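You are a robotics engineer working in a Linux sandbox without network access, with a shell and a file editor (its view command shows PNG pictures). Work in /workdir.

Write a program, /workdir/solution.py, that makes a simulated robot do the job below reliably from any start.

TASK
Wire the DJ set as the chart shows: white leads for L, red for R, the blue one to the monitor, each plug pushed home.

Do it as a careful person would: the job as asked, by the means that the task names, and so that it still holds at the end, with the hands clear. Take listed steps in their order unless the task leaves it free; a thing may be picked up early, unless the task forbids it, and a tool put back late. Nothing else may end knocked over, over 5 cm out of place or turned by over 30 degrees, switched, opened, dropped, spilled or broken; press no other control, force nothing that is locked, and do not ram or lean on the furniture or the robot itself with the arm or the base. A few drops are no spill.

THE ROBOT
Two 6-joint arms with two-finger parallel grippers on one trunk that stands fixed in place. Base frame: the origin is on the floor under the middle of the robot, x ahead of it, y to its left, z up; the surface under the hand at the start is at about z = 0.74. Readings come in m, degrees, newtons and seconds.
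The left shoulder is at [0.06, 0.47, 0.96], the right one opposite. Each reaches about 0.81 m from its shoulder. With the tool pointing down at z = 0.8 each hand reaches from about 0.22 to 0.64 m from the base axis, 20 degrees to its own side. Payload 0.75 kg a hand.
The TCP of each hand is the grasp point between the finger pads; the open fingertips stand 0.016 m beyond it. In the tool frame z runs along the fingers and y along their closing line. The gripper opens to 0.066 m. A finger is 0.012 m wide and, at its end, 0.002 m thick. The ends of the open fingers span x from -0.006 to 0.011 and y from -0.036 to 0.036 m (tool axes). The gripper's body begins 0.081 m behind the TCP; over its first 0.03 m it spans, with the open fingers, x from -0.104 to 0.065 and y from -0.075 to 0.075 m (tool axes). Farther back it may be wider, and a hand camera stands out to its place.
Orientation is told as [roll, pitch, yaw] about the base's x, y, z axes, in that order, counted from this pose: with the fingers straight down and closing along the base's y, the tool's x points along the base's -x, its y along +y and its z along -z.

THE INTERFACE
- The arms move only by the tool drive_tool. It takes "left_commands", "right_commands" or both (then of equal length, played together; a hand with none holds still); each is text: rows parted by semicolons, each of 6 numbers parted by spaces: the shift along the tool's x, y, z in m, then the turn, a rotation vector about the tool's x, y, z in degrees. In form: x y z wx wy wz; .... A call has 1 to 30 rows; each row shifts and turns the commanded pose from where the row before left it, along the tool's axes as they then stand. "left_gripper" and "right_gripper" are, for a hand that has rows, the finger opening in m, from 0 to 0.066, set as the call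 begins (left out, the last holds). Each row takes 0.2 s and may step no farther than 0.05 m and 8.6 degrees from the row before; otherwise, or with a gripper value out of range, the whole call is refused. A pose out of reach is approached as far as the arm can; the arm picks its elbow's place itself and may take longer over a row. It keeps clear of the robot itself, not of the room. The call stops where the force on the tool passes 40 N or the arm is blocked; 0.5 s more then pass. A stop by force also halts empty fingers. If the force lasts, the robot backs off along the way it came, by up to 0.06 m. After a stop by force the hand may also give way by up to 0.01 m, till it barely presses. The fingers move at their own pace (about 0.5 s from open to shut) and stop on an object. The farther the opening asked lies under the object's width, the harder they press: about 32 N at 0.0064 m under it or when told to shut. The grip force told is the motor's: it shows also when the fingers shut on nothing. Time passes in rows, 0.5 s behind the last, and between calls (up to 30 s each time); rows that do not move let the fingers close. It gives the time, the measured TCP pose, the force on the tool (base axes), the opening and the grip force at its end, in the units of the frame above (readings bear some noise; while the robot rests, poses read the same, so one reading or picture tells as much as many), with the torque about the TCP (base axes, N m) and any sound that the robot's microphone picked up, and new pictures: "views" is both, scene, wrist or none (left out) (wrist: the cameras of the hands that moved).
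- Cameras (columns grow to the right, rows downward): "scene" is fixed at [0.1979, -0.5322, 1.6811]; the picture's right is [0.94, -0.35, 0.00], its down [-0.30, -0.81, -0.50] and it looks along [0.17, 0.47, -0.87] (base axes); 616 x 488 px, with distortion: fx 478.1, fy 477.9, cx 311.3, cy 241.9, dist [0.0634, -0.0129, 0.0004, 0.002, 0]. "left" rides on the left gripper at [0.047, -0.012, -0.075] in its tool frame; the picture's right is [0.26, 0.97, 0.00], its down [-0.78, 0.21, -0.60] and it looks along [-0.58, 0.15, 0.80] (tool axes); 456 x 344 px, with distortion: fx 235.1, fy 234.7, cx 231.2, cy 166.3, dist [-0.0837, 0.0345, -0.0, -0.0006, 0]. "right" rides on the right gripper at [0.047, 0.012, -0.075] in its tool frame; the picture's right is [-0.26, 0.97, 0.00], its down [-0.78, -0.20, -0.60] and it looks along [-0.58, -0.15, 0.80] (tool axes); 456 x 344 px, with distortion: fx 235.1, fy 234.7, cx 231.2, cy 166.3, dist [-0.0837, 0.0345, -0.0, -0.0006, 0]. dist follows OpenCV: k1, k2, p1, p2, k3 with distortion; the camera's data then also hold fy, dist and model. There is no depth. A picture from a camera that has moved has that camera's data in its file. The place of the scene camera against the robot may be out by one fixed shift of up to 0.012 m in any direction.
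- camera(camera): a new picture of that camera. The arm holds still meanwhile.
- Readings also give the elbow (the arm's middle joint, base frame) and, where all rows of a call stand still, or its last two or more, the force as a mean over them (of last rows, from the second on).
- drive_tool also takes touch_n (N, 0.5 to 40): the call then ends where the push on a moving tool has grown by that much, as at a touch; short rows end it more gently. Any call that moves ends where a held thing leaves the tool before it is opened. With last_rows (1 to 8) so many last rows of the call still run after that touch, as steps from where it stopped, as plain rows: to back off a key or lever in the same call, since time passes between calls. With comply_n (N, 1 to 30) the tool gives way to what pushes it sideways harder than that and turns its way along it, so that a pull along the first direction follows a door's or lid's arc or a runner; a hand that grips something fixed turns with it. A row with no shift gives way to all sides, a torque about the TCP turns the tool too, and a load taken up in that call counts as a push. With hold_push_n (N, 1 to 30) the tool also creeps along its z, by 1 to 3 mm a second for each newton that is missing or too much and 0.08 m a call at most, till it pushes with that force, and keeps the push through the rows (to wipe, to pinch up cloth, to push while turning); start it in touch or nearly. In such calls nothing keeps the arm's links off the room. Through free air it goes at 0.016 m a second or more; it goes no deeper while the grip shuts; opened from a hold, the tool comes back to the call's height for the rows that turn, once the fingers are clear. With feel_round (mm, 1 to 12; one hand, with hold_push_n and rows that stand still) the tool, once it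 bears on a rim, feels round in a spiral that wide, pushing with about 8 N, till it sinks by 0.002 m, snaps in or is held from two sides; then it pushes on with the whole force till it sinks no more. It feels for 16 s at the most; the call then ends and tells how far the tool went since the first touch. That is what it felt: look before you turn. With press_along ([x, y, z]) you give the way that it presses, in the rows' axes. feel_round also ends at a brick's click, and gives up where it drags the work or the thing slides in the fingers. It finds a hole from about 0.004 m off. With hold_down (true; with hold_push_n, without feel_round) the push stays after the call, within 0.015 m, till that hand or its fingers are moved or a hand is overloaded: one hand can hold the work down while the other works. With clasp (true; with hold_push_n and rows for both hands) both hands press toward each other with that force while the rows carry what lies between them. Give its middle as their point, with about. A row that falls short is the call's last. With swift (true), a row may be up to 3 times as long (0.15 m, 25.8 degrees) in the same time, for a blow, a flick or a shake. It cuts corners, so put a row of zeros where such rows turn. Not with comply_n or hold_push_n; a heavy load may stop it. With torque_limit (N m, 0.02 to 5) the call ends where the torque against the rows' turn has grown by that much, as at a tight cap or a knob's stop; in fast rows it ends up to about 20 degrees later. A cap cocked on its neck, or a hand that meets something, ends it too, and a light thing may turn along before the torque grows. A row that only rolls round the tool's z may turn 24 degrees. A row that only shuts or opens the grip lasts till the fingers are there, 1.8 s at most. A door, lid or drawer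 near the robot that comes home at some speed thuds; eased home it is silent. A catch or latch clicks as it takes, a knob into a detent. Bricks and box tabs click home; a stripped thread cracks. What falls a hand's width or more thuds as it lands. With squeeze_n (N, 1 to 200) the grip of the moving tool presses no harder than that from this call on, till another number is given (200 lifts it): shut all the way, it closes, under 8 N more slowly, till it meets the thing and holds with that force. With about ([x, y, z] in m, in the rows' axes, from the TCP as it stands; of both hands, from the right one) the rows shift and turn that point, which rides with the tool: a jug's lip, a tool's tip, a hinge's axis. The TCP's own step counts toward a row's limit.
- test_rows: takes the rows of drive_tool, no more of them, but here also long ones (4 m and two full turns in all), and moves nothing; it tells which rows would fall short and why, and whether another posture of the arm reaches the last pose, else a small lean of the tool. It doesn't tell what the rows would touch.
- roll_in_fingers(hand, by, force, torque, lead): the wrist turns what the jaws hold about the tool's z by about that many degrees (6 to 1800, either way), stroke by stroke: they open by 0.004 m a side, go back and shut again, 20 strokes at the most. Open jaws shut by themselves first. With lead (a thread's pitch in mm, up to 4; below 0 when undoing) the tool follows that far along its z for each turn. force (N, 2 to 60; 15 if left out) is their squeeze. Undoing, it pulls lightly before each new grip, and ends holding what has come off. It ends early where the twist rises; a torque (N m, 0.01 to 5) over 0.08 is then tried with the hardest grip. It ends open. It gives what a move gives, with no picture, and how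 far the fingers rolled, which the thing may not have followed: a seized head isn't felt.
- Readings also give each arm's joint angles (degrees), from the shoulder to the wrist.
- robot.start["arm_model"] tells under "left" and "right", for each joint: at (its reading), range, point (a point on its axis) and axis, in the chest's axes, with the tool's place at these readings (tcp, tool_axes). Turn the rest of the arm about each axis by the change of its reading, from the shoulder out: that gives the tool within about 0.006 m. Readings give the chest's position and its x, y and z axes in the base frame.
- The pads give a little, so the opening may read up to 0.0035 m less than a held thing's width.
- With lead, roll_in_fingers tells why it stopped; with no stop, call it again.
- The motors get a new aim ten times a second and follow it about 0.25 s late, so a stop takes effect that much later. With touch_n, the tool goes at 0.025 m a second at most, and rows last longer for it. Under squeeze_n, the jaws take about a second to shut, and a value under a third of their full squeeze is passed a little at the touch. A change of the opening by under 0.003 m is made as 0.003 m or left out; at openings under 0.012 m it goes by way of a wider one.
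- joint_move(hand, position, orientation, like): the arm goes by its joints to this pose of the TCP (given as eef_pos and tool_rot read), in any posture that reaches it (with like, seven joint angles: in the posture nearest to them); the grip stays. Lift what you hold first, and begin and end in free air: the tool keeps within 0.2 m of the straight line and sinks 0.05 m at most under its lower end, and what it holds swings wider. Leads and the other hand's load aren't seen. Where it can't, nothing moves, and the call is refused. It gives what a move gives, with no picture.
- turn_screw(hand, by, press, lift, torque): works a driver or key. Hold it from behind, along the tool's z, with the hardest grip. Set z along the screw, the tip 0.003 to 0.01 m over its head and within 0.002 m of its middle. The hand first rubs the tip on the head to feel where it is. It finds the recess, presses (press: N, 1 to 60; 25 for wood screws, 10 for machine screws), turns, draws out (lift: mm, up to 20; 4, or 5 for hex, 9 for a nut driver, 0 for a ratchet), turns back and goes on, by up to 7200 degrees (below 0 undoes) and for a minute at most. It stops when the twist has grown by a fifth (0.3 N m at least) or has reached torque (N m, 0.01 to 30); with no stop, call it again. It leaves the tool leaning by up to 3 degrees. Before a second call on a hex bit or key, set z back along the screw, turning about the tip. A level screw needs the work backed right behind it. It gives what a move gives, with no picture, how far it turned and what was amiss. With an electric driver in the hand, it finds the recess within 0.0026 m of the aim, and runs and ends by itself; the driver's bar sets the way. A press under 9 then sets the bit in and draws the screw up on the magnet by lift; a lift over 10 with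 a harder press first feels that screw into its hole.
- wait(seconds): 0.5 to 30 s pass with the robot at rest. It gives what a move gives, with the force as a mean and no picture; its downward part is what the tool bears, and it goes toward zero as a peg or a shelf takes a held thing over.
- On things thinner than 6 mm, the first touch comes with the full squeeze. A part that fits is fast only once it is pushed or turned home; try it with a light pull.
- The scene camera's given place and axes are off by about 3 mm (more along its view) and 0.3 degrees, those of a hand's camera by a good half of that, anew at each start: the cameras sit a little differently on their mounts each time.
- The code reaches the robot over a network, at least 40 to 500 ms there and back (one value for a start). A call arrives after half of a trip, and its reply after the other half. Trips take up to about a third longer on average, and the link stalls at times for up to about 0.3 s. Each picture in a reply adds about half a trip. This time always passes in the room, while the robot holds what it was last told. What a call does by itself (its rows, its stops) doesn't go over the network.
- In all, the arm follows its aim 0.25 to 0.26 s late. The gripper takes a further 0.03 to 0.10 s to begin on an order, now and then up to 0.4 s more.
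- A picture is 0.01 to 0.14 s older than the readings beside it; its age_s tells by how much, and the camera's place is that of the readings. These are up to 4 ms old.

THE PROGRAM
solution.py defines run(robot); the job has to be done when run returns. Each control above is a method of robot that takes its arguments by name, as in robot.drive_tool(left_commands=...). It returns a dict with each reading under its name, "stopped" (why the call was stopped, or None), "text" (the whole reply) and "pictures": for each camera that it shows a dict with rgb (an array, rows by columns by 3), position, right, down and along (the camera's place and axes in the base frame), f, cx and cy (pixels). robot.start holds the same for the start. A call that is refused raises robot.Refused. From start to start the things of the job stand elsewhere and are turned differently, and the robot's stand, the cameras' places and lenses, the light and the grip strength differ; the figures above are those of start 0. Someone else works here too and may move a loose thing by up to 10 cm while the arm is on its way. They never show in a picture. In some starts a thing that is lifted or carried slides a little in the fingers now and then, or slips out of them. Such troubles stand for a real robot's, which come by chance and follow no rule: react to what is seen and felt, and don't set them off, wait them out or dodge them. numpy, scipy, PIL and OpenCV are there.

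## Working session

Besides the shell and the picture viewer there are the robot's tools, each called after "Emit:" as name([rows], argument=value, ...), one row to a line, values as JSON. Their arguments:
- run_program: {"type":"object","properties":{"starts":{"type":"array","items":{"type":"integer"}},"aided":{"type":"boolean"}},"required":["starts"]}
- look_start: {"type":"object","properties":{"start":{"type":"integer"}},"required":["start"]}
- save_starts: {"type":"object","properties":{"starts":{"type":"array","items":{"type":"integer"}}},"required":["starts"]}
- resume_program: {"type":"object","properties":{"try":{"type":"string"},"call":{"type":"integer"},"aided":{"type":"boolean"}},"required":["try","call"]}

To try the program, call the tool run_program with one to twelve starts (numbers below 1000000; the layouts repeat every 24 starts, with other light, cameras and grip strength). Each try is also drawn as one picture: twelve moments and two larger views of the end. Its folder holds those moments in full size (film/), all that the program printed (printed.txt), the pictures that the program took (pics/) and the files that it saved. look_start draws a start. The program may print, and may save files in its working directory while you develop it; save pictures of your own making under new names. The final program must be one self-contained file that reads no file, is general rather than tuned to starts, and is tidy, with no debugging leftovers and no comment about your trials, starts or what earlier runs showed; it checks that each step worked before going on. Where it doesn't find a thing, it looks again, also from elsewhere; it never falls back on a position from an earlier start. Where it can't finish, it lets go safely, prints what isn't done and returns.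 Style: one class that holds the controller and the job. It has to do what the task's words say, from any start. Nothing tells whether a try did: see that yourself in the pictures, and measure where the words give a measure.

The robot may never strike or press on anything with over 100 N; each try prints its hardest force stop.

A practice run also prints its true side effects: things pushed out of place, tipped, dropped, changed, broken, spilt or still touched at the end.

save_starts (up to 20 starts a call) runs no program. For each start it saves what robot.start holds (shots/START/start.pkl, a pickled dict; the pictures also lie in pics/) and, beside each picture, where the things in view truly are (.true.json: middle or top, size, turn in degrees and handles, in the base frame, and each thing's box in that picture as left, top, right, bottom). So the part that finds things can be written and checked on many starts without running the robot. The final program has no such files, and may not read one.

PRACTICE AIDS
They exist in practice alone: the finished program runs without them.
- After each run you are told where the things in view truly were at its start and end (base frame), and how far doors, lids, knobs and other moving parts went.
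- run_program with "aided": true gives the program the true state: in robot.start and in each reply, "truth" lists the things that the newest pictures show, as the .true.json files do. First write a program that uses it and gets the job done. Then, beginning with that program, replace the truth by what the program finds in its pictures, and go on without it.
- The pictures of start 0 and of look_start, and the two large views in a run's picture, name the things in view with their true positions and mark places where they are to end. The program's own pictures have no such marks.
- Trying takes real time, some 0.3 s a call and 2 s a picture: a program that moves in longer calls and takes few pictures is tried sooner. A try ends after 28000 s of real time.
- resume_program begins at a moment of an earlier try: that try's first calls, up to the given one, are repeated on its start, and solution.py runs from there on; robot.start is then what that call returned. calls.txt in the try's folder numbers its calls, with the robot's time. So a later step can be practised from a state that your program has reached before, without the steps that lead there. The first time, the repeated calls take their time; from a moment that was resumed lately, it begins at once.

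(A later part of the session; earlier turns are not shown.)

```bash
cd /workdir/src; cat 15_space.py 20_vision.py
```

```text
    # ---- Free space ----

    def socket(self, name):
        """The middle of a socket's mouth and the direction into it."""
        socket = SOCKETS[name]
        device = self.devices[socket.device]
        across = level(device.heading + np.pi / 2)
        return device.centre + across * (socket.along - DEVICES[socket.device].along), level(device.heading)

    def obstacles(self):
        """Boxes as origin, heading, low corner and high corner, with heights from the floor."""
        mixer = self.devices["mixer"].centre
        boxes = [(X * PLATFORM_EDGE, 0.0, (-1, -1, PLATFORM_TOP - 0.04), (0, 1, PLATFORM_TOP)),
                 (mixer, 0.0, (-1, TABLE_HALF, 0), (1, 1, 2)),
                 (mixer, 0.0, (0.04, -0.33, 0), (0.2, 0.33, 0.85))]
        for name, device in self.devices.items():
            half, top = DEVICES[name].half, DEVICES[name].top
            boxes.append((device.centre, device.heading, (0, -half, 0), (0.16, half, top)))
        for name in SOCKETS:
            if self.state[name] != "empty":
                mouth, inward = self.socket(name)
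                boxes.append((mouth, heading_of(inward), (-0.05, -BODY_RADIUS, mouth[2] - BODY_RADIUS),
                              (0, BODY_RADIUS, mouth[2] + BODY_RADIUS)))
        return [(origin * [1, 1, 0], turn(Z * heading), np.array(low), np.array(high))
                for origin, heading, low, high in boxes]

    def clearance(self, place, rotation, opening, boxes, load=()):
        """How near the hand and the points of its load come to the boxes, or its body to the table."""
        finger = self.finger_shape + Y * opening / 2
        points = place + np.vstack([self.hand_shape, finger, finger * [1, -1, 1], *load]) @ rotation.T
        nearest = min(points[:len(self.hand_shape), 2].min() - TABLE, 0.03)
        for origin, axes, low, high in boxes:
            middle = (place - origin) @ axes
            if norm(middle - np.clip(middle, low, high)) < 0.2:
                local = (points - origin) @ axes
                beyond = np.maximum(low - local, local - high)
                nearest = min(nearest, (norm(np.maximum(beyond, 0)) + np.minimum(beyond.max(axis=1), 0)).min())
        return nearest

    def easiest(self, side, options, opening):
        """Of options with a cost and poses, the one that leaves joints and hand most room.

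        Its ease is at most 1, and below 0 if it can't be done.
        """
        boxes, best = self.obstacles(), None

        def ease(option, room):
            return room - 2 if room < 0.33 else max(min(room, 1) - option.cost, 0.01 * room)

        for option in options:
            option.room = min(self.margin(side, *pose) for pose in option.poses) / 15
        for option in sorted(options, key=lambda o: -ease(o, o.room)):
            if best and ease(option, option.room) <= best.ease:
                break
            gap = min(self.clearance(*pose, opening, boxes) for pose in option.poses)
            option.side, option.ease = side, ease(option, min(option.room, gap / 0.011))
            if not best or option.ease > best.ease:
                best = option
        return best

    def way(self, side, place, rotation):
        """Poses that lead to this one by way of the lowest height at which nothing is near."""
        arm, boxes, start = self.arms[side], self.obstacles(), self.pose(side)
        load = [arm.held.centre + np.outer(np.linspace(CONE_END, PIN_TIP, 8), arm.held.axis)] if arm.held else []
        opening = 2 * BODY_RADIUS if arm.held else max(arm.opening, 0.04)
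        needed = min(self.clearance(*pose, opening, boxes, load) for pose in (start, (place, rotation)))
        for height in np.arange(0.815, 1.02, 0.025):
            poses = [(np.r_[p[:2], height], r) for p, r in (start, (place, rotation)) if p[2] < height]
            poses.append((place, rotation))
            if all(self.clearance(*self.forward(side, q + arm.offset), opening, boxes, load)
                   >= min(0.018, needed - 0.002) for q in self.route(side, poses, 0.025)):
                break
        return poses

    @staticmethod
    def station(side, x, y, z, heading, tilt):
        return np.array([x, y * OUTWARD[side], z]), attitude(heading * DEG * OUTWARD[side], tilt * DEG)

    def travel(self, side, place, rotation, **options):
        """Bring a tool to a pose round all obstacles, with the other arm out of the way."""
        other = OTHER[side]
        rest = self.station(other, *SURVEYS[0][0])
        if norm(self.pose(other)[0] - rest[0]) > 0.03:
            self.move({other: self.way(other, *rest)})
        self.move({side: self.way(side, place, rotation)}, 0.028 if self.arms[side].held else 0.04, **options)

    # ---- Pictures ----

    def view(self, side):
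        """The newest picture of a hand camera, as layers: three colours, brightness, visibility."""
        arm, picture = self.arms[side], self.reply["pictures"][side]
        axes = Rotation.from_matrix(np.column_stack([picture[k] for k in ("right", "down", "along")]))
        rotation = axes.as_matrix() @ arm.mount[1].T
        q = self.inverse(side, picture["position"] - rotation @ arm.mount[0], rotation, self.joints(side))
        view = Record(side=side, q=q, dist=picture["dist"], focal=np.array([picture["f"], picture["fy"]]),
                      middle=np.array([picture["cx"], picture["cy"]]))
        self.place_camera(view)
        rgb = picture["rgb"].astype(np.float32)
        lit = rgb[::4, ::4].reshape(-1, 3)
        lit = lit[lit[:, 1] >= np.percentile(lit[:, 1], 60)] + 1
        red, green, blue = cv2.split(rgb / np.median(lit / lit[:, 1:2], axis=0))
        view.layers = np.dstack([np.minimum(np.minimum(red, green), blue), red - np.maximum(green, blue),
                                 blue - red, np.maximum(np.maximum(red, green), blue), np.ones_like(red)])
        place, rotation = view.tool
        for sense in (1, -1):
            self.hide(view, place + (FINGER + Y * self.reply[side + "_opening"] / 2) * [1, sense, 1] @ rotation.T)
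        return view

    def hide(self, view, corners):
        """Mark what lies behind the hull of these corners as not seen."""
        seen = np.ascontiguousarray(view.layers[..., SEEN])
        cv2.fillConvexPoly(seen, cv2.convexHull(self.project(view, corners).astype(np.int32)), 0)
        view.layers[..., SEEN] = seen

    def place_camera(self, view):
        arm = self.arms[view.side]
        place, rotation = view.tool = self.forward(view.side, view.q + arm.offset)
        view.place = place + rotation @ (arm.mount[0] + arm.mount_shift)
        view.axes = rotation @ turn(arm.mount_turn) @ arm.mount[1]

    @staticmethod
    def project(view, points):
        local = (points - view.place).astype(np.float32) @ view.axes.astype(np.float32)
        depth = np.maximum(local[..., 2], 1e-3)
        x, y = np.clip(local[..., 0] / depth, -4, 4), np.clip(local[..., 1] / depth, -4, 4)
        k1, k2, p1, p2 = view.dist[:4]
        square = np.minimum(x * x + y * y, 2.5)
        gain = 1 + square * (k1 + square * k2) + 2 * (p1 * y + p2 * x)
        return np.stack([(x * gain + p2 * square) * view.focal[0] + view.middle[0],
                         (y * gain + p1 * square) * view.focal[1] + view.middle[1]], -1).astype(np.float32)

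    def sample(self, view, points):
        """The layers where these points appear; all zero outside the picture."""
        pixels = self.project(view, points).reshape(-1, 2)
        count = len(pixels)
        pixels = np.pad(pixels, ((0, 256 - count % 256), (0, 0))).reshape(-1, 256, 2)
        values = cv2.remap(view.layers, pixels, None, cv2.INTER_LINEAR).reshape(-1, 5)
        return values[:count].reshape(points.shape[:-1] + (5,))

    def fit_edges(self, views, outline, start, prior, spans):
        """Fit a model's outline to the edges in pictures; its parameters and the share of edges met.

        outline(parameters, eye) gives points, their tangents, the directions in which their layer
        falls, their layers and whether the fall may also be a rise.  prior gives scaled residuals.
        """
        x, steps = np.array(start, float), np.linspace(-1, 1, 25)
        for span in spans:
            planes, weights, visible = [], [], []
            for view in views:
                points, tangents, falls, layers, either = outline(x, view.place)
                across = unit(np.cross(tangents, points - view.place))
                across *= np.sign(np.sum(across * falls, axis=1))[:, None]
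                pixel = norm(points - view.place) / view.focal[0]
                reach = np.maximum(span, 2.5 * pixel)
                probes = points[:, None] + (across * reach[:, None])[:, None] * steps[:, None]
                gap = (across * 0.8 * pixel[:, None])[:, None]
                inner, outer = self.sample(view, probes - gap), self.sample(view, probes + gap)
                index = np.arange(len(points))
                fall = (inner - outer)[index, :, layers]
                fall = np.where(either[:, None], np.abs(fall), fall)
                fall /= (inner + outer)[:, :, BRIGHT].mean(axis=1, keepdims=True) / 2 + 15
                clear = np.minimum(inner, outer)[..., SEEN] > 0.99
                fall *= clear
                best = np.clip(np.argmax(fall * (1 - 0.5 * steps**2), axis=1), 1, len(steps) - 2)
                around = np.abs(steps - steps[best, None]) * reach[:, None] < 1.3 * pixel[:, None]
                peak = np.maximum(fall - 0.6 * fall[index, best, None], 0) * around + 1e-9 * around
                found = points + across * (reach * (peak @ steps) / peak.sum(axis=1))[:, None]
                planes.append(unit(np.cross(tangents, found - view.place)))
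                visible.append(clear[:, len(steps) // 2])
                weights.append(np.clip((fall[index, best] - 0.03) / 0.15, 0, 1) * visible[-1])
            weights, visible = np.concatenate(weights), np.concatenate(visible)

            def misses(p):
                return np.concatenate([np.sum(plane * unit(outline(p, view.place)[0] - view.place), axis=1)
                                       * view.focal[0] for view, plane in zip(views, planes)])

            miss, bias = misses(x), prior(x)
            nudges = np.eye(len(x)) * 1e-5
            slope = np.array([misses(x + n) - miss for n in nudges]).T / 1e-5
            pull = np.array([prior(x + n) - bias for n in nudges]).T / 1e-5
            change = np.zeros(len(x))
            for scale in (4.0, 2.0, 1.0, 0.7, 0.7):
                trust = weights / (1 + ((miss + slope @ change) / scale)**2)**2
                change = -np.linalg.solve((slope.T * trust) @ slope + pull.T @ pull,
                                          (slope.T * trust) @ miss + pull.T @ bias)
            x += change
        met = (np.abs(miss + slope @ change) < 1.0) & (weights > 0.3)
        return x, met.sum() / max(visible.sum(), 0.5 * len(visible))

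    # ---- Sockets in pictures ----

    def ring_contrast(self, view, centres, heading=0.0):
        """For each colour, how clearly a socket's ring stands round each of these centres."""
        angles = np.arange(12) * 30 * DEG
        spokes = np.outer(np.cos(angles), level(heading + np.pi / 2)) + np.outer(np.sin(angles), Z)
        inner, ring, outer = (self.sample(view, centres[:, None] + spokes * r) for r in (0.0062, 0.0105, 0.0152))
        contrast = (ring - np.maximum(inner, outer))[..., :3] / (ring[..., BRIGHT, None] + 15)
        seen = ring[..., SEEN] > 0.99
        contrast = np.sort(np.where(seen[..., None], contrast, 0.1), axis=1)
        return contrast[:, :8].mean(axis=1) * (seen.sum(axis=1) >= 7)[:, None]

    def fit_ring(self, views, colour, centre, heading, spread=(0.05, 10 * DEG)):
        """The centre and heading of a socket's ring and the share of its edges that were met."""
        angles = np.tile(np.arange(32) * np.pi / 16, 2)
        radii, senses = np.repeat([RING_INNER, RING_OUTER], 32), np.repeat([-1, 1], 32)

        def outline(p, _):
            across = level(p[3] + np.pi / 2)
            spokes = np.outer(np.cos(angles), across) + np.outer(np.sin(angles), Z)
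            return (p[:3] + spokes * radii[:, None], np.cross(level(p[3]), spokes), spokes * senses[:, None],
                    np.full(64, COLOURS.index(colour)), np.zeros(64, bool))

        start, scale = np.r_[centre, heading], np.repeat(spread, (3, 1))
        x, share = self.fit_edges(views, outline, start, lambda p: (p - start) / scale, (0.003, 0.002, 0.001))
        return Record(colour=colour, centre=x[:3], heading=x[3], share=share)

    def find_rings(self, view, grid, headings=(0.0,)):
        """All socket rings that a picture shows near the points of a grid."""
        grid = grid.reshape(-1, 3)
        grid = grid[(norm(grid - view.place) < 0.42) & (unit(grid - view.place)[:, 0] > 0.4)]
        top, hole = self.sample(view, grid + Z * 0.0105), self.sample(view, grid + Z * 0.0062)
        grid = grid[(top - hole)[:, :3].max(axis=1) > 0.1 * (top[:, BRIGHT] + 15)]
        contrast, rings = np.stack([self.ring_contrast(view, grid, h) for h in headings], axis=1), []
        while len(grid) and contrast.max() > 0.1:
            best, heading, colour = np.unravel_index(contrast.argmax(), contrast.shape)
            ring = self.fit_ring([view], COLOURS[colour], grid[best], headings[heading])
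            if ring.share > 0.6 and abs(ring.centre[2] - grid[best, 2]) < 0.03:
                rings.append(ring)
            contrast[norm(np.cross(grid - view.place, unit(grid[best] - view.place))) < 0.016] = 0
        return rings

    def locate(self, name, views):
        """Search these views for a socket and note where its device stands; False if it isn't seen."""
        socket, mouth, steps = SOCKETS[name], self.socket(name)[0], np.arange(-0.12, 0.12, 0.002)
        grid = mouth + lattice(steps, steps, [0.0]).reshape(-1, 3)
        for other, twin in SOCKETS.items():
            if other != name and twin.colour == socket.colour:
                grid = grid[norm(grid - mouth) < 0.9 * norm(grid - self.socket(other)[0])]
        found = [(view, ring) for view in views for ring in self.find_rings(view, grid, np.arange(-3, 4) * 13 * DEG)
                 if ring.colour == socket.colour and abs(ring.centre[2] - mouth[2]) < 0.008]
        if not found:
            return False
        best = max(found, key=lambda f: f[1].share - norm(f[1].centre - f[0].place) - 2 * norm(f[1].centre - mouth))[1]
        agreeing = [view for view, ring in found if norm(ring.centre - best.centre) < 0.012]
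        return self.refine(name, agreeing, best.centre, best.heading)

    def refine(self, name, views, mouth, heading):
        """Fit a socket's ring from this guess on and note where its device stands; False if it doesn't fit."""
        socket = SOCKETS[name]
        ring = self.fit_ring(views, socket.colour, mouth, heading, (0.01, 3 * DEG))
        if ring.share > 0.5:
            device = self.devices[socket.device]
            device.heading = ring.heading
            device.centre = device.centre + ring.centre - self.socket(name)[0]
        return ring.share > 0.5

    # ---- Plugs in pictures ----

    @staticmethod
    def plug_outline(centre, axis, eye, colour):
        """The outline of a plug for fit_edges."""
        side = unit(np.cross(axis, eye - centre))
        top = np.cross(side, axis)
        behind = np.sign((centre - eye) @ axis)
        tint, parts = COLOURS.index(colour), []
        body, cone, pin = np.linspace(-0.015, 0.015, 11), np.array([-0.026, -0.024, -0.022]), np.linspace(0.026, 0.041, 5)
        for sense in (side, -side):
            for along, radius, fall, layer, either in (
                    (body, BODY_RADIUS, sense, tint, False),
                    (cone, 0.0028 + 0.16 * (cone - CONE_END), -sense, BRIGHT, False),
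                    (pin, PIN_RADIUS, sense, BRIGHT, True)):
                parts.append((np.outer(along, axis) + np.outer(radius, sense), axis, fall, layer, either))
        neck = 0.0043 if (centre - axis * BODY_HALF - eye) @ axis > 0 else BODY_RADIUS - 0.0003
        for along, radius, degrees, fall, layer, either in (
                (BODY_HALF - 0.0003, behind * (BODY_RADIUS - 0.0003), (-40, -20, 0, 20, 40), axis, tint, False),
                (-BODY_HALF, neck, (-30, -15, 0, 15, 30), -axis, BRIGHT, False),
                (CONE_END, 0.0026, (-25, 0, 25), axis, BRIGHT, False)):
            angles = np.array(degrees) * DEG
            spokes = np.outer(np.cos(angles), top) + np.outer(np.sin(angles), side)
            tangents = side + np.outer(np.tan(angles), -top) * (np.sign(radius) * 0.8)
            parts.append((along * axis + radius * spokes, tangents, fall, layer, either))
        ball = (PIN_TIP - PIN_RADIUS) * axis
        ahead = unit(np.cross(eye - centre - ball, side))
        angles = np.array([-40, -20, 0, 20, 40]) * DEG
        spokes = np.outer(np.cos(angles), ahead) + np.outer(np.sin(angles), side)
        parts.append((ball + PIN_RADIUS * spokes, np.cross(spokes, eye - centre - ball), spokes, BRIGHT, True))
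        points, tangents, falls = (np.vstack([np.broadcast_to(part[k], part[0].shape) for part in parts])
                                   for k in range(3))
        counts = [len(part[0]) for part in parts]
        return (centre + points, tangents, falls, *(np.repeat([part[k] for part in parts], counts) for k in (3, 4)))

    def plug_likeness(self, view, colour, centres, axes):
        """How much the picture looks like a plug of this colour at each of these poses."""
        side = unit(np.cross(axes, view.place - centres))
        top = np.cross(side, axes)
        spots = np.array([(t, s, 0) for t in (-13, -7, 0, 7, 14) for s in (-4.4, 4.4)]
                         + [(t, s, 0) for t in (-13, -4, 4, 13) for s in (-9.3, 9.3)]
                         + [(-22, 0, 3), (-25, 0, 3), (24, 0, 0), (31, 0, 0), (38, 0, 0)]
                         + [(-32, s, 2) for s in (-1.5, 0, 1.5)]) / 1000
        values = self.sample(view, centres[:, None] + spots @ np.stack([axes, side, top], axis=1))
        tint, bright, seen = values[..., COLOURS.index(colour)], values[..., BRIGHT], values[..., SEEN] > 0.99
        body = np.sort(tint[:, :10], axis=1)[:, 1:8].mean(axis=1)
        flank = np.sort(tint[:, 10:18], axis=1)[:, 2:7].mean(axis=1)
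        glow = bright[:, :10].mean(axis=1) + 15
        pin = np.median(tint[:, 20:23], axis=1)
        stands_out = np.minimum(body - flank, body - pin) / glow
        dark_cone = 1 - (bright[:, 18:20].mean(axis=1) + 15) / glow
        cord = (tint[:, 23:].max(axis=1) - np.maximum(pin, tint[:, 18:20].mean(axis=1))) / glow * seen[:, 24]
        likeness = np.minimum(stands_out, 0.35) + 0.3 * stands_out + 0.6 * dark_cone + 0.4 * np.clip(cord, -0.3, 0.5)
        return likeness * (stands_out > 0.08) * seen[:, :10].all(axis=1) * seen[:, 18:21].all(axis=1)

    def fit_plug(self, view, colour, centre, axis, up=Z, spread=(0.02, 0.02, 0.003, 20 * DEG, 4 * DEG)):
        """The pose of a plug near the given one and the share of its edges that were met.

        The spread is that of its shifts along, across and up, of its turn and of its pitch.
        """
        across = unit(np.cross(up, axis))
        frame = np.array([axis, across, np.cross(axis, across)])

        def pose(p):
            return centre + p[:3] @ frame, unit(axis + p[3:] @ frame[1:])

        x, share = self.fit_edges([view], lambda p, eye: self.plug_outline(*pose(p), eye, colour),
                                  np.zeros(5), lambda p: p / spread, (0.004, 0.002, 0.001))
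        return Record(colour=colour, centre=pose(x)[0], axis=pose(x)[1], share=share, view=view)

    def table_map(self, view, grid):
        """How strongly each colour stands out on a grid of 1.5 mm over the table, and where that is known."""
        flat = self.sample(view, grid)
        known = (flat[..., SEEN] > 0.99) & (unit(view.place - grid)[..., 2] > 0.4)
        white = np.where(known, flat[..., 0], np.median(flat[..., 0][known]) if known.any() else 0).astype(np.float32)
        flat[..., 0] -= cv2.morphologyEx(cv2.GaussianBlur(white, (0, 0), 1.0), cv2.MORPH_OPEN, np.ones((17, 17)))
        return flat[..., :3] / (flat[..., BRIGHT, None] + 15) * known[..., None], known

    def find_plugs(self, view, colours=COLOURS):
        """All plugs that a picture shows lying on the table."""
        grid = lattice(np.arange(0.12, 0.62, 0.0015), view.place[1] + np.arange(-0.36, 0.36, 0.0015),
                       [TABLE + BODY_RADIUS])[:, :, 0]
        tints, _ = self.table_map(view, grid)
        for name, device in self.devices.items():
            local = (grid - device.centre) @ turn(Z * device.heading)
            tints[(local[..., 0] > -0.004) & (np.abs(local[..., 1]) < DEVICES[name].half + 0.01)] = 0
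        headings, shifts = (g.ravel() for g in np.meshgrid(np.arange(0, 360, 10) * DEG, np.arange(-6, 7) * 0.0025))
        axes, plugs = np.column_stack([np.cos(headings), np.sin(headings), 0 * headings]), []
        for colour in colours:
            thick = cv2.erode(tints[..., COLOURS.index(colour)], cv2.getStructuringElement(cv2.MORPH_ELLIPSE, (7, 7)))
            thick = cv2.GaussianBlur(thick, (0, 0), 1.2)
            for _ in range(30):
                cell = np.unravel_index(thick.argmax(), thick.shape)
                if thick[cell] < (0.08 if colour == "white" else 0.18):
                    break
                thick[norm(grid - grid[cell]) < 0.009] = 0
                centres = grid[cell] + axes * shifts[:, None]
                likeness = self.plug_likeness(view, colour, centres, axes)
                best = likeness.argmax()
                if likeness[best] < 0.45:
                    continue
                opposite = np.argmax(likeness * (axes @ axes[best] < -0.9))
                fits = [self.fit_plug(view, colour, centres[k], axes[k])
                        for k in {best, opposite} if likeness[k] > likeness[best] - 0.25]
                for fit in fits:
                    fit.likeness = self.plug_likeness(view, colour, fit.centre[None], fit.axis[None])[0]
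                plug = max(fits, key=lambda fit: fit.share + fit.likeness)
                if plug.share > 0.45 and plug.likeness > 0.45 and not any(
                        norm(plug.centre - p.centre) < 0.01 for p in plugs):
                    plugs.append(plug)
                    offset = grid - plug.centre
                    thick[(np.abs(offset @ plug.axis) < 0.022) & (norm(np.cross(offset, plug.axis)) < 0.007)] = 0
        return plugs
```

```bash
cd /workdir/src; cat 30_calib.py 40_track.py 50_pick.py
```

```text
    # ---- Calibration ----

    @staticmethod
    def sighting(view, centre):
        """A point in the camera's axes, which stays valid when the calibration changes."""
        return (centre - view.place) @ view.axes

    @staticmethod
    def seen_at(view, sighting, height):
        """Where a sighting's ray meets this height."""
        ray = view.axes @ sighting
        return view.place + ray * (height - view.place[2]) / ray[2]

    @staticmethod
    def find_row(rings, near=None):
        """The places of all sockets in the row that suits most of these (colour, centre) rings."""
        along = np.outer([s.along for s in SOCKETS.values()], Y)
        centres = np.array([centre for _, centre in rings])
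        alike = np.array([[colour == s.colour for s in SOCKETS.values()] for colour, _ in rings])
        rows = [centres[i] - along[k] + along for i, k in np.argwhere(alike)]
        if near is not None:
            rows = [row for row in rows if abs(row[0, 1] - near[0, 1]) < 0.045] + [near]
        return max(rows, key=lambda row: (
            np.exp(-(norm((centres[:, None] - row) * [0.5, 1, 0]) / 0.02)**2) * alike).max(axis=1).sum())

    def adjust(self, sightings, landmarks):
        """Fit the arms' joint offsets, the cameras' mounts and the landmarks to all sightings.

        The landmarks are the sockets in their row, then plugs on the table.  A sighting is (view,
        landmark's index, point in the camera's axes, relative doubt of its range).
        """
        views = list({id(s[0]): s[0] for s in sightings}.values())
        which_view = [[id(v) for v in views].index(id(s[0])) for s in sightings]
        which_mark, seen, range_doubt = (np.array([s[k] for s in sightings]) for k in (1, 2, 3))
        devices = np.array([socket.device for socket in SOCKETS.values()])
        stray = np.array([0.04 if DEVICES[name].loose else 0.002 for name in devices])
        in_row = 0.1**2 + (devices[:, None] == devices) * stray**2 + np.diag((0.0002 + 0.1 * stray)**2)
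        in_height = 0.002**2 + np.eye(len(devices)) * 0.0003**2
        in_row = np.kron(in_row, np.diag([1, 1, 0])) + np.kron(in_height, np.diag([0, 0, 1]))
        arm_doubt = np.tile(np.repeat([0.04, 0.0015, 0.003], (6, 3, 3)), 2)
        plug_doubt = np.tile([0.1, 0.1, 0.0007], len(landmarks) - len(devices))
        whiten = block_diag(np.diag(1 / arm_doubt), np.linalg.inv(np.linalg.cholesky(in_row)), np.diag(1 / plug_doubt))

        def misses(x):
            for arm, own in zip(self.arms.values(), x[:24].reshape(2, 12)):
                arm.offset, arm.mount_shift, arm.mount_turn = own[:6].copy(), own[6:9].copy(), own[9:].copy()
            for view in views:
                self.place_camera(view)
            places, axes = np.array([v.place for v in views]), np.array([v.axes for v in views])
            local = np.einsum("ni,nij->nj", x[24:].reshape(-1, 3)[which_mark] - places[which_view], axes[which_view])
            return np.column_stack([(unit(local) - unit(seen)) / 0.002,
                                    (norm(local) / norm(seen) - 1) / range_doubt])

        expected = np.r_[np.zeros(24), np.ravel(landmarks)]
        x = expected.copy()
        x[:24] = np.concatenate([np.r_[a.offset, a.mount_shift, a.mount_turn] for a in self.arms.values()])
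        for tolerance in (40, 15, 6, 3, 2, 1.5, 1.5):
            miss, bias = misses(x), whiten @ (x - expected)
            slope = np.zeros(miss.shape + x.shape)
            for k in range(24):
                slope[:, :, k] = (misses(x + 1e-6 * (np.arange(len(x)) == k)) - miss) / 1e-6
            for k in range(3):
                moved = x + 1e-6 * np.r_[np.zeros(24), np.tile(np.eye(3)[k], len(landmarks))]
                slope[np.arange(len(miss)), :, 24 + 3 * which_mark + k] = (misses(moved) - miss) / 1e-6
            slope, miss_size = np.vstack([slope.reshape(-1, len(x)), whiten]), np.repeat(norm(miss), 4)
            trust = 1 / (1 + np.r_[miss_size / tolerance, bias / 3]**2)
            x -= np.linalg.solve((slope.T * trust) @ slope, (slope.T * trust) @ np.r_[miss.ravel(), bias])
        return x[24:].reshape(-1, 3), np.median(norm(misses(x)[:, :3]))

    def match_rings(self, rings, gate):
        """Name the (view, colour, sighting) rings; their sightings for adjust, and the row."""
        placed = [(colour, self.seen_at(view, sighting, SOCKET_HEIGHT)) for view, colour, sighting in rings]
        row, sightings = self.find_row(placed), []
        for side in SIDES:
            own = [k for k, ring in enumerate(rings) if ring[0].side == side]
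            own_row = self.find_row([placed[k] for k in own], row)
            for k in own:
                gaps = [norm((place - placed[k][1]) * [0.5, 1, 0]) + (socket.colour != placed[k][0])
                        for place, socket in zip(own_row, SOCKETS.values())]
                index = int(np.argmin(gaps))
                if gaps[index] < gate + 0.06 * DEVICES[list(SOCKETS.values())[index].device].loose:
                    sightings.append((rings[k][0], index, rings[k][2], 0.03))
        return sightings, list(row)

    def calibrate(self, views):
        """Calibrate both arms on the rings and plugs in these views and note where the row stands."""
        for heights, gate in (((-0.04, -0.02, 0, 0.02, 0.04), 0.04), ((-0.008, 0.008), 0.02)):
            grid = lattice(np.arange(0.38, 0.7, 0.003), np.arange(-0.3, 0.3, 0.002), np.add(heights, SOCKET_HEIGHT))
            rings = [(view, ring.colour, self.sighting(view, ring.centre))
                     for view in views for ring in self.find_rings(view, grid + Y * view.place[1])]
            if min(sum(ring[0].side == side for ring in rings) for side in SIDES) < 8:
                return False
            self.adjust(*self.match_rings(rings, gate))
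        plugs = [(view, plug.colour, self.sighting(view, plug.centre))
                 for view in views for plug in self.find_plugs(view) if plug.share > 0.75]
        for gate in (0.012, 0.005):
            sightings, landmarks = self.match_rings(rings, 0.012)
            colours = [None] * len(landmarks)
            for view, colour, sighting in plugs:
                centre = self.seen_at(view, sighting, TABLE + BODY_RADIUS)
                gaps = [norm(place - centre) + (colour != c) for place, c in zip(landmarks, colours)] + [gate]
                sightings.append((view, int(np.argmin(gaps)), sighting, 1.0))
                if min(gaps) == gate:
                    landmarks.append(centre)
                    colours.append(colour)
            places, residue = self.adjust(sightings, landmarks)
        for name in DEVICES:
            own = [place for place, socket in zip(places, SOCKETS.values()) if socket.device == name]
            self.devices[name] = Record(centre=np.mean(own, axis=0), heading=0.0, missing=None)
        return residue < 2

    # ---- Keeping track of the plugs ----

    def tour(self, stations, sides=SIDES):
        """Views from these stations; the right hand starts from the last, so the hands stay apart."""
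        views = []
        for pair in zip(stations, stations[::-1]):
            goals = {side: self.station(side, *station) for side, station in zip(SIDES, pair) if side in sides}
            self.move({side: self.way(side, *goal) if self.devices else [goal] for side, goal in goals.items()},
                      opening=0.066, look=True)
            views += [self.view(side) for side in goals]
        return views

    def loose_plugs(self, views, colours):
        """The plugs that these views show on the table, each from its best view."""
        taken = [self.socket(name)[0] - self.socket(name)[1] * BODY_HALF
                 for name in SOCKETS if self.state[name] != "empty"]
        taken += [self.in_hand(side)[0] for side in SIDES if self.arms[side].held]
        found = []
        for view in views:
            for plug in self.find_plugs(view, colours):
                sight = unit(plug.centre - view.place)
                plug.worth = plug.share + min(plug.likeness, 1.0) - 0.4 * norm(plug.centre - view.place)
                if plug.worth > 1.15 and all(norm(np.cross(centre - view.place, sight)) > 0.012 for centre in taken):
                    found.append(plug)
        plugs = []
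        for plug in sorted(found, key=lambda p: -p.worth):
            if not any(p.colour == plug.colour and norm(p.centre - plug.centre) < 0.012 for p in plugs):
                plugs.append(plug)
        return plugs

    def note(self, views, colours=COLOURS):
        """Match the plugs in these views to the known ones, so that each keeps its identity."""
        found, held = self.loose_plugs(views, colours), [arm.held.plug for arm in self.arms.values() if arm.held]
        known = [p for p in self.plugs if p.colour in colours and not any(p is h for h in held)]
        cost = np.full((len(known), len(found) + len(known)), 9.0)
        for row, plug in enumerate(known):
            in_view = plug.centre is not None and any(
                self.sample(view, plug.centre + np.outer([-0.03, 0, 0.03], plug.axis))[:, SEEN].min() > 0.99
                and unit(view.place - plug.centre)[2] > 0.6 for view in views)
            cost[row, len(found) + row] = 0.1 if in_view else 0.02
            plug.seen &= not in_view
            for column, other in enumerate(found):
                gap = 0.1 if plug.centre is None else (norm(plug.centre - other.centre)
                                                       + 0.015 * norm(plug.axis - other.axis))
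                if other.colour == plug.colour and self.within_lead(plug, other.centre, 0.04):
                    sure = np.clip((other.worth - 1.4) / 0.25, 0, 1)
                    cost[row, column] = min(gap, 0.03 + 0.25 * gap) * (4 - 3 * sure) - 0.2 * sure
        for row, column in zip(*linear_sum_assignment(cost)):
            if column < len(found):
                known[row].centre, known[row].axis, known[row].seen = found[column].centre, found[column].axis, True

    def within_lead(self, plug, place, slack):
        """Whether a plug can lie at this place, given where its other end is plugged in."""
        if plug.socket is None:
            return True
        mouth, inward = self.socket(MATE[plug.socket])
        return norm(place - mouth + inward * BODY_HALF) < LEAD_LENGTH + slack

    def survey(self, thorough=False):
        """Look the table over, and again from elsewhere while a plug is missing that is needed next."""
        for device in self.devices.values():
            if device.missing:
                self.locate(device.missing, self.tour(CALIBRATION_TOUR))
                device.missing = None
        self.overview = []
        for stations in SURVEYS:
            self.overview += self.tour(stations)
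            self.note(self.overview)
            if all(plug.seen for plug in self.plugs if thorough or plug.socket):
                break

    # ---- Picking up and laying down ----

    def in_hand(self, side):
        """The middle and the axis of the held plug in the base frame."""
        held, (place, rotation) = self.arms[side].held, self.pose(side)
        return place + rotation @ held.centre, rotation @ held.axis

    @staticmethod
    def grasp(plug, tilt, roll, along=GRIP_AT):
        """The pose in which the shut pads lie on a plug and the fingertips on the table."""
        rotation = attitude(heading_of(plug.axis), tilt, roll)
        rise = turn(level(heading_of(plug.axis)) * roll) @ Z
        tips = np.vstack([(FINGER[:4] + Y * BODY_RADIUS) * [1, sense, 1] for sense in (1, -1)])
        place = plug.centre + plug.axis * along - rotation @ PAD
        place = place + rise * (TABLE - place[2] - (tips @ rotation[2]).min()) / rise[2]
        return Record(place=place, rotation=rotation, rise=rise, tilt=tilt, roll=roll,
                      hover=place + rise * 0.065 - plug.axis * 0.02)

    def plan_grasp(self, side, plug, tilts, most_roll):
        """The easiest grasp; a roll makes it shallow."""
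        options = [self.grasp(plug, tilt, roll * DEG)
                   for tilt in tilts for roll in range(-most_roll, most_roll + 1, 5)]
        for option in options:
            option.cost = abs(option.roll) / (70 * DEG)
            option.poses = [(place, option.rotation)
                            for place in (option.place, option.place + option.rise * 0.03, option.hover)]
        return self.easiest(side, options, 0.026)

    def free_spot(self, view, plug):
        """Where along a plug, and how wide, the fingers find least in their way; whether a cord lies ahead."""
        steps = np.arange(-34, 35) * 0.0015
        local = lattice(steps, steps, [0.0])[:, :, 0]
        tints, _ = self.table_map(view, plug.centre - Z * 0.002 + local @ turn(Z * heading_of(plug.axis)).T)
        clutter = np.clip((tints.max(axis=2) - 0.08) / 0.12, 0, 1)
        along, aside = local[..., 0], np.abs(local[..., 1])

        def trouble(option):
            swept = (np.abs(along - option[0]) < 0.009) & (aside > 0.0095) & (aside < option[1] / 2 + 0.005)
            return clutter[swept].mean() + 4 * abs(option[0] - GRIP_AT) + 6 * (0.026 - option[1])

        spot, opening = min(itertools.product(np.arange(-0.011, 0.01, 0.002), (0.02, 0.026)), key=trouble)
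        ahead = (along > spot) & (along < PIN_TIP + 0.003) & (aside > 0.0095) & (aside < 0.014)
        return spot, opening, clutter[ahead].mean() > 0.06

    def pick(self, side, plug, tilt, most_roll):
        """Take a plug off the table and measure it in the fingers."""
        grasp, expected = self.plan_grasp(side, plug, [tilt], most_roll), Record(**vars(plug))
        self.travel(side, grasp.hover, grasp.rotation, opening=0.04, look=True)
        view, plug.seen = self.view(side), False
        self.note([view], [plug.colour])
        grasp = self.plan_grasp(side, plug, [tilt], most_roll)
        if (not plug.seen or norm(plug.centre - expected.centre) > 0.03 or plug.axis @ expected.axis < 0.8
                or grasp.ease < -1.8):
            raise RuntimeError("a %s plug is not where it was" % plug.colour)
        spot, opening, covered = self.free_spot(view, plug)
        grasp = self.grasp(plug, tilt, grasp.roll, spot)
        self.move({side: [(grasp.place + grasp.rise * 0.024, grasp.rotation)]}, 0.015, opening=opening, look=True)
        near = self.fit_plug(self.view(side), plug.colour, plug.centre, plug.axis)
        if near.share > 0.6:
            plug.centre, plug.axis = near.centre, near.axis
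        grasp = self.grasp(plug, tilt, grasp.roll, spot)
        poses, sink = [(grasp.place + grasp.rise * 0.016, grasp.rotation)], 0.002
        for _ in range(3):
            self.feel(side, poses + [(grasp.place - Z * sink, grasp.rotation)], 0.005)
            short = self.pose(side)[0][2] - grasp.place[2]
            if short < 0.0012 + 0.008 * abs(grasp.roll):
                break
            poses, sink = [], sink + 0.002
        self.grip(side, 0.0)
        if abs(self.reply[side + "_opening"] - 0.0126) > 0.0022:
            self.grip(side, opening)
            raise RuntimeError("the fingers did not shut on a %s plug alone" % plug.colour)
        place, rotation = self.pose(side)
        self.arms[side].held = Record(plug=plug, centre=(plug.centre - place) @ rotation * [1, 0, 1],
                                      axis=unit(plug.axis @ rotation * [1, 0, 1]))
        back = level(heading_of(plug.axis)) * -0.05 * covered
        poses = [(place + back + grasp.rise * 0.004, rotation)] if covered else []
        self.move({side: poses + [(place + back + grasp.rise * 0.055, rotation)]}, 0.015, look=True)
        self.measure_held(self.view(side))

    def measure_held(self, view):
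        """Measure the held plug, which may have slid, and hide it in the view."""
        held, (place, rotation) = self.arms[view.side].held, view.tool
        best = None
        for slide, pitch in itertools.product((0, -0.005, 0.005, -0.011, 0.011), (0, -10, 10)):
            axis = rotation @ turn(Y * pitch * DEG) @ held.axis
            fit = self.fit_plug(view, held.plug.colour, place + rotation @ held.centre + axis * slide, axis,
                                -rotation[:, 2], (0.005, 0.001, 0.001, 2 * DEG, 4 * DEG))
            if not best or fit.share > best.share + 0.08:
                best = fit
            if best.share > 0.7:
                break
        if best.share > 0.45:
            held.centre, held.axis = (best.centre - place) @ rotation, best.axis @ rotation
        centre, axis = place + rotation @ held.centre, rotation @ held.axis
        spokes = np.array([turn(axis * k * np.pi / 4) @ rotation[:, 1] for k in range(8)])
        for ends, radius in (((CONE_END, BODY_HALF), BODY_RADIUS), ((BODY_HALF, PIN_TIP), PIN_RADIUS)):
            self.hide(view, np.vstack([centre + axis * end + spokes * (radius + 0.0008) for end in ends]))
        return best.share > 0.45

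    @staticmethod
    def holding(held, centre, heading, roll):
        """The tool's pose that puts the held plug level at this place and heading."""
        swing = np.cross(held.axis, -X)
        rotation = attitude(heading, 0.0, roll) @ turn(swing * np.arccos(-held.axis[0]) / max(norm(swing), 1e-9))
        return centre - rotation @ held.centre, rotation

    def lay_down(self, side, name=None):
        """Lay the held plug on a free spot of the table, from which it can be taken to the named socket."""
        held, (start, axis) = self.arms[side].held, self.in_hand(side)
        mixer = self.devices["mixer"].centre
        spots = []
        for x, y, degrees in itertools.product(np.arange(0.29, mixer[0] - 0.09, 0.03),
                                               np.arange(-0.45, 0.46, 0.04), range(-90, 91, 45)):
            spot = Record(centre=np.array([x, mixer[1] + y, TABLE + BODY_RADIUS]), axis=level(degrees * DEG))
            spot.cost = norm(spot.centre - start) + 0.06 * norm(spot.axis - axis)
            if self.within_lead(held.plug, spot.centre, -0.06):
                spots.append(spot)
        grid = lattice(np.arange(0.22, 0.6, 0.0015), mixer[1] + np.arange(-0.52, 0.52, 0.0015), [TABLE + 0.003])[:, :, 0]
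        clutter = grid[np.max([self.table_map(view, grid)[0].max(axis=2) for view in self.overview], axis=0) > 0.15]
        for spot in spots:
            spot.cost += min((norm(clutter - spot.centre - spot.axis * 0.008) < 0.032).sum() / 300, 0.6)
        best = None
        for spot in sorted(spots, key=lambda s: s.cost):
            options = [Record(cost=abs(roll) / 60, poses=[self.holding(held, spot.centre, heading_of(spot.axis), roll * DEG)])
                       for roll in (0, -10, 10)]
            option = self.easiest(side, options, 0.026)
            if option.ease > 0 and name:
                option.ease = min(self.plan(spot, name).ease, 0.6)
            if not best or option.ease - spot.cost > best.ease - best.spot.cost:
                option.spot, best = spot, option
            if best.ease - best.spot.cost >= (0.6 if name else 1.0) - spot.cost:
                break
        place, rotation = best.poses[0]
        self.travel(side, place + Z * 0.02, rotation)
        self.feel(side, [(place + Z * 0.001, rotation)], 0.005)
        held.plug.centre, held.plug.axis, held.plug.seen = best.spot.centre, best.spot.axis, False
        self.release(side)

    def release(self, side, **options):
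        """Open the fingers and draw them up and off the plug."""
        self.arms[side].held = None
        self.grip(side, 0.026)
        place, rotation = self.pose(side)
        rise = unit(Z - rotation[:, 1] * rotation[2, 1])
        self.move({side: [(place + rise * 0.02, rotation), (place + rise * 0.05 - X * 0.01, rotation)]}, 0.012, **options)
```

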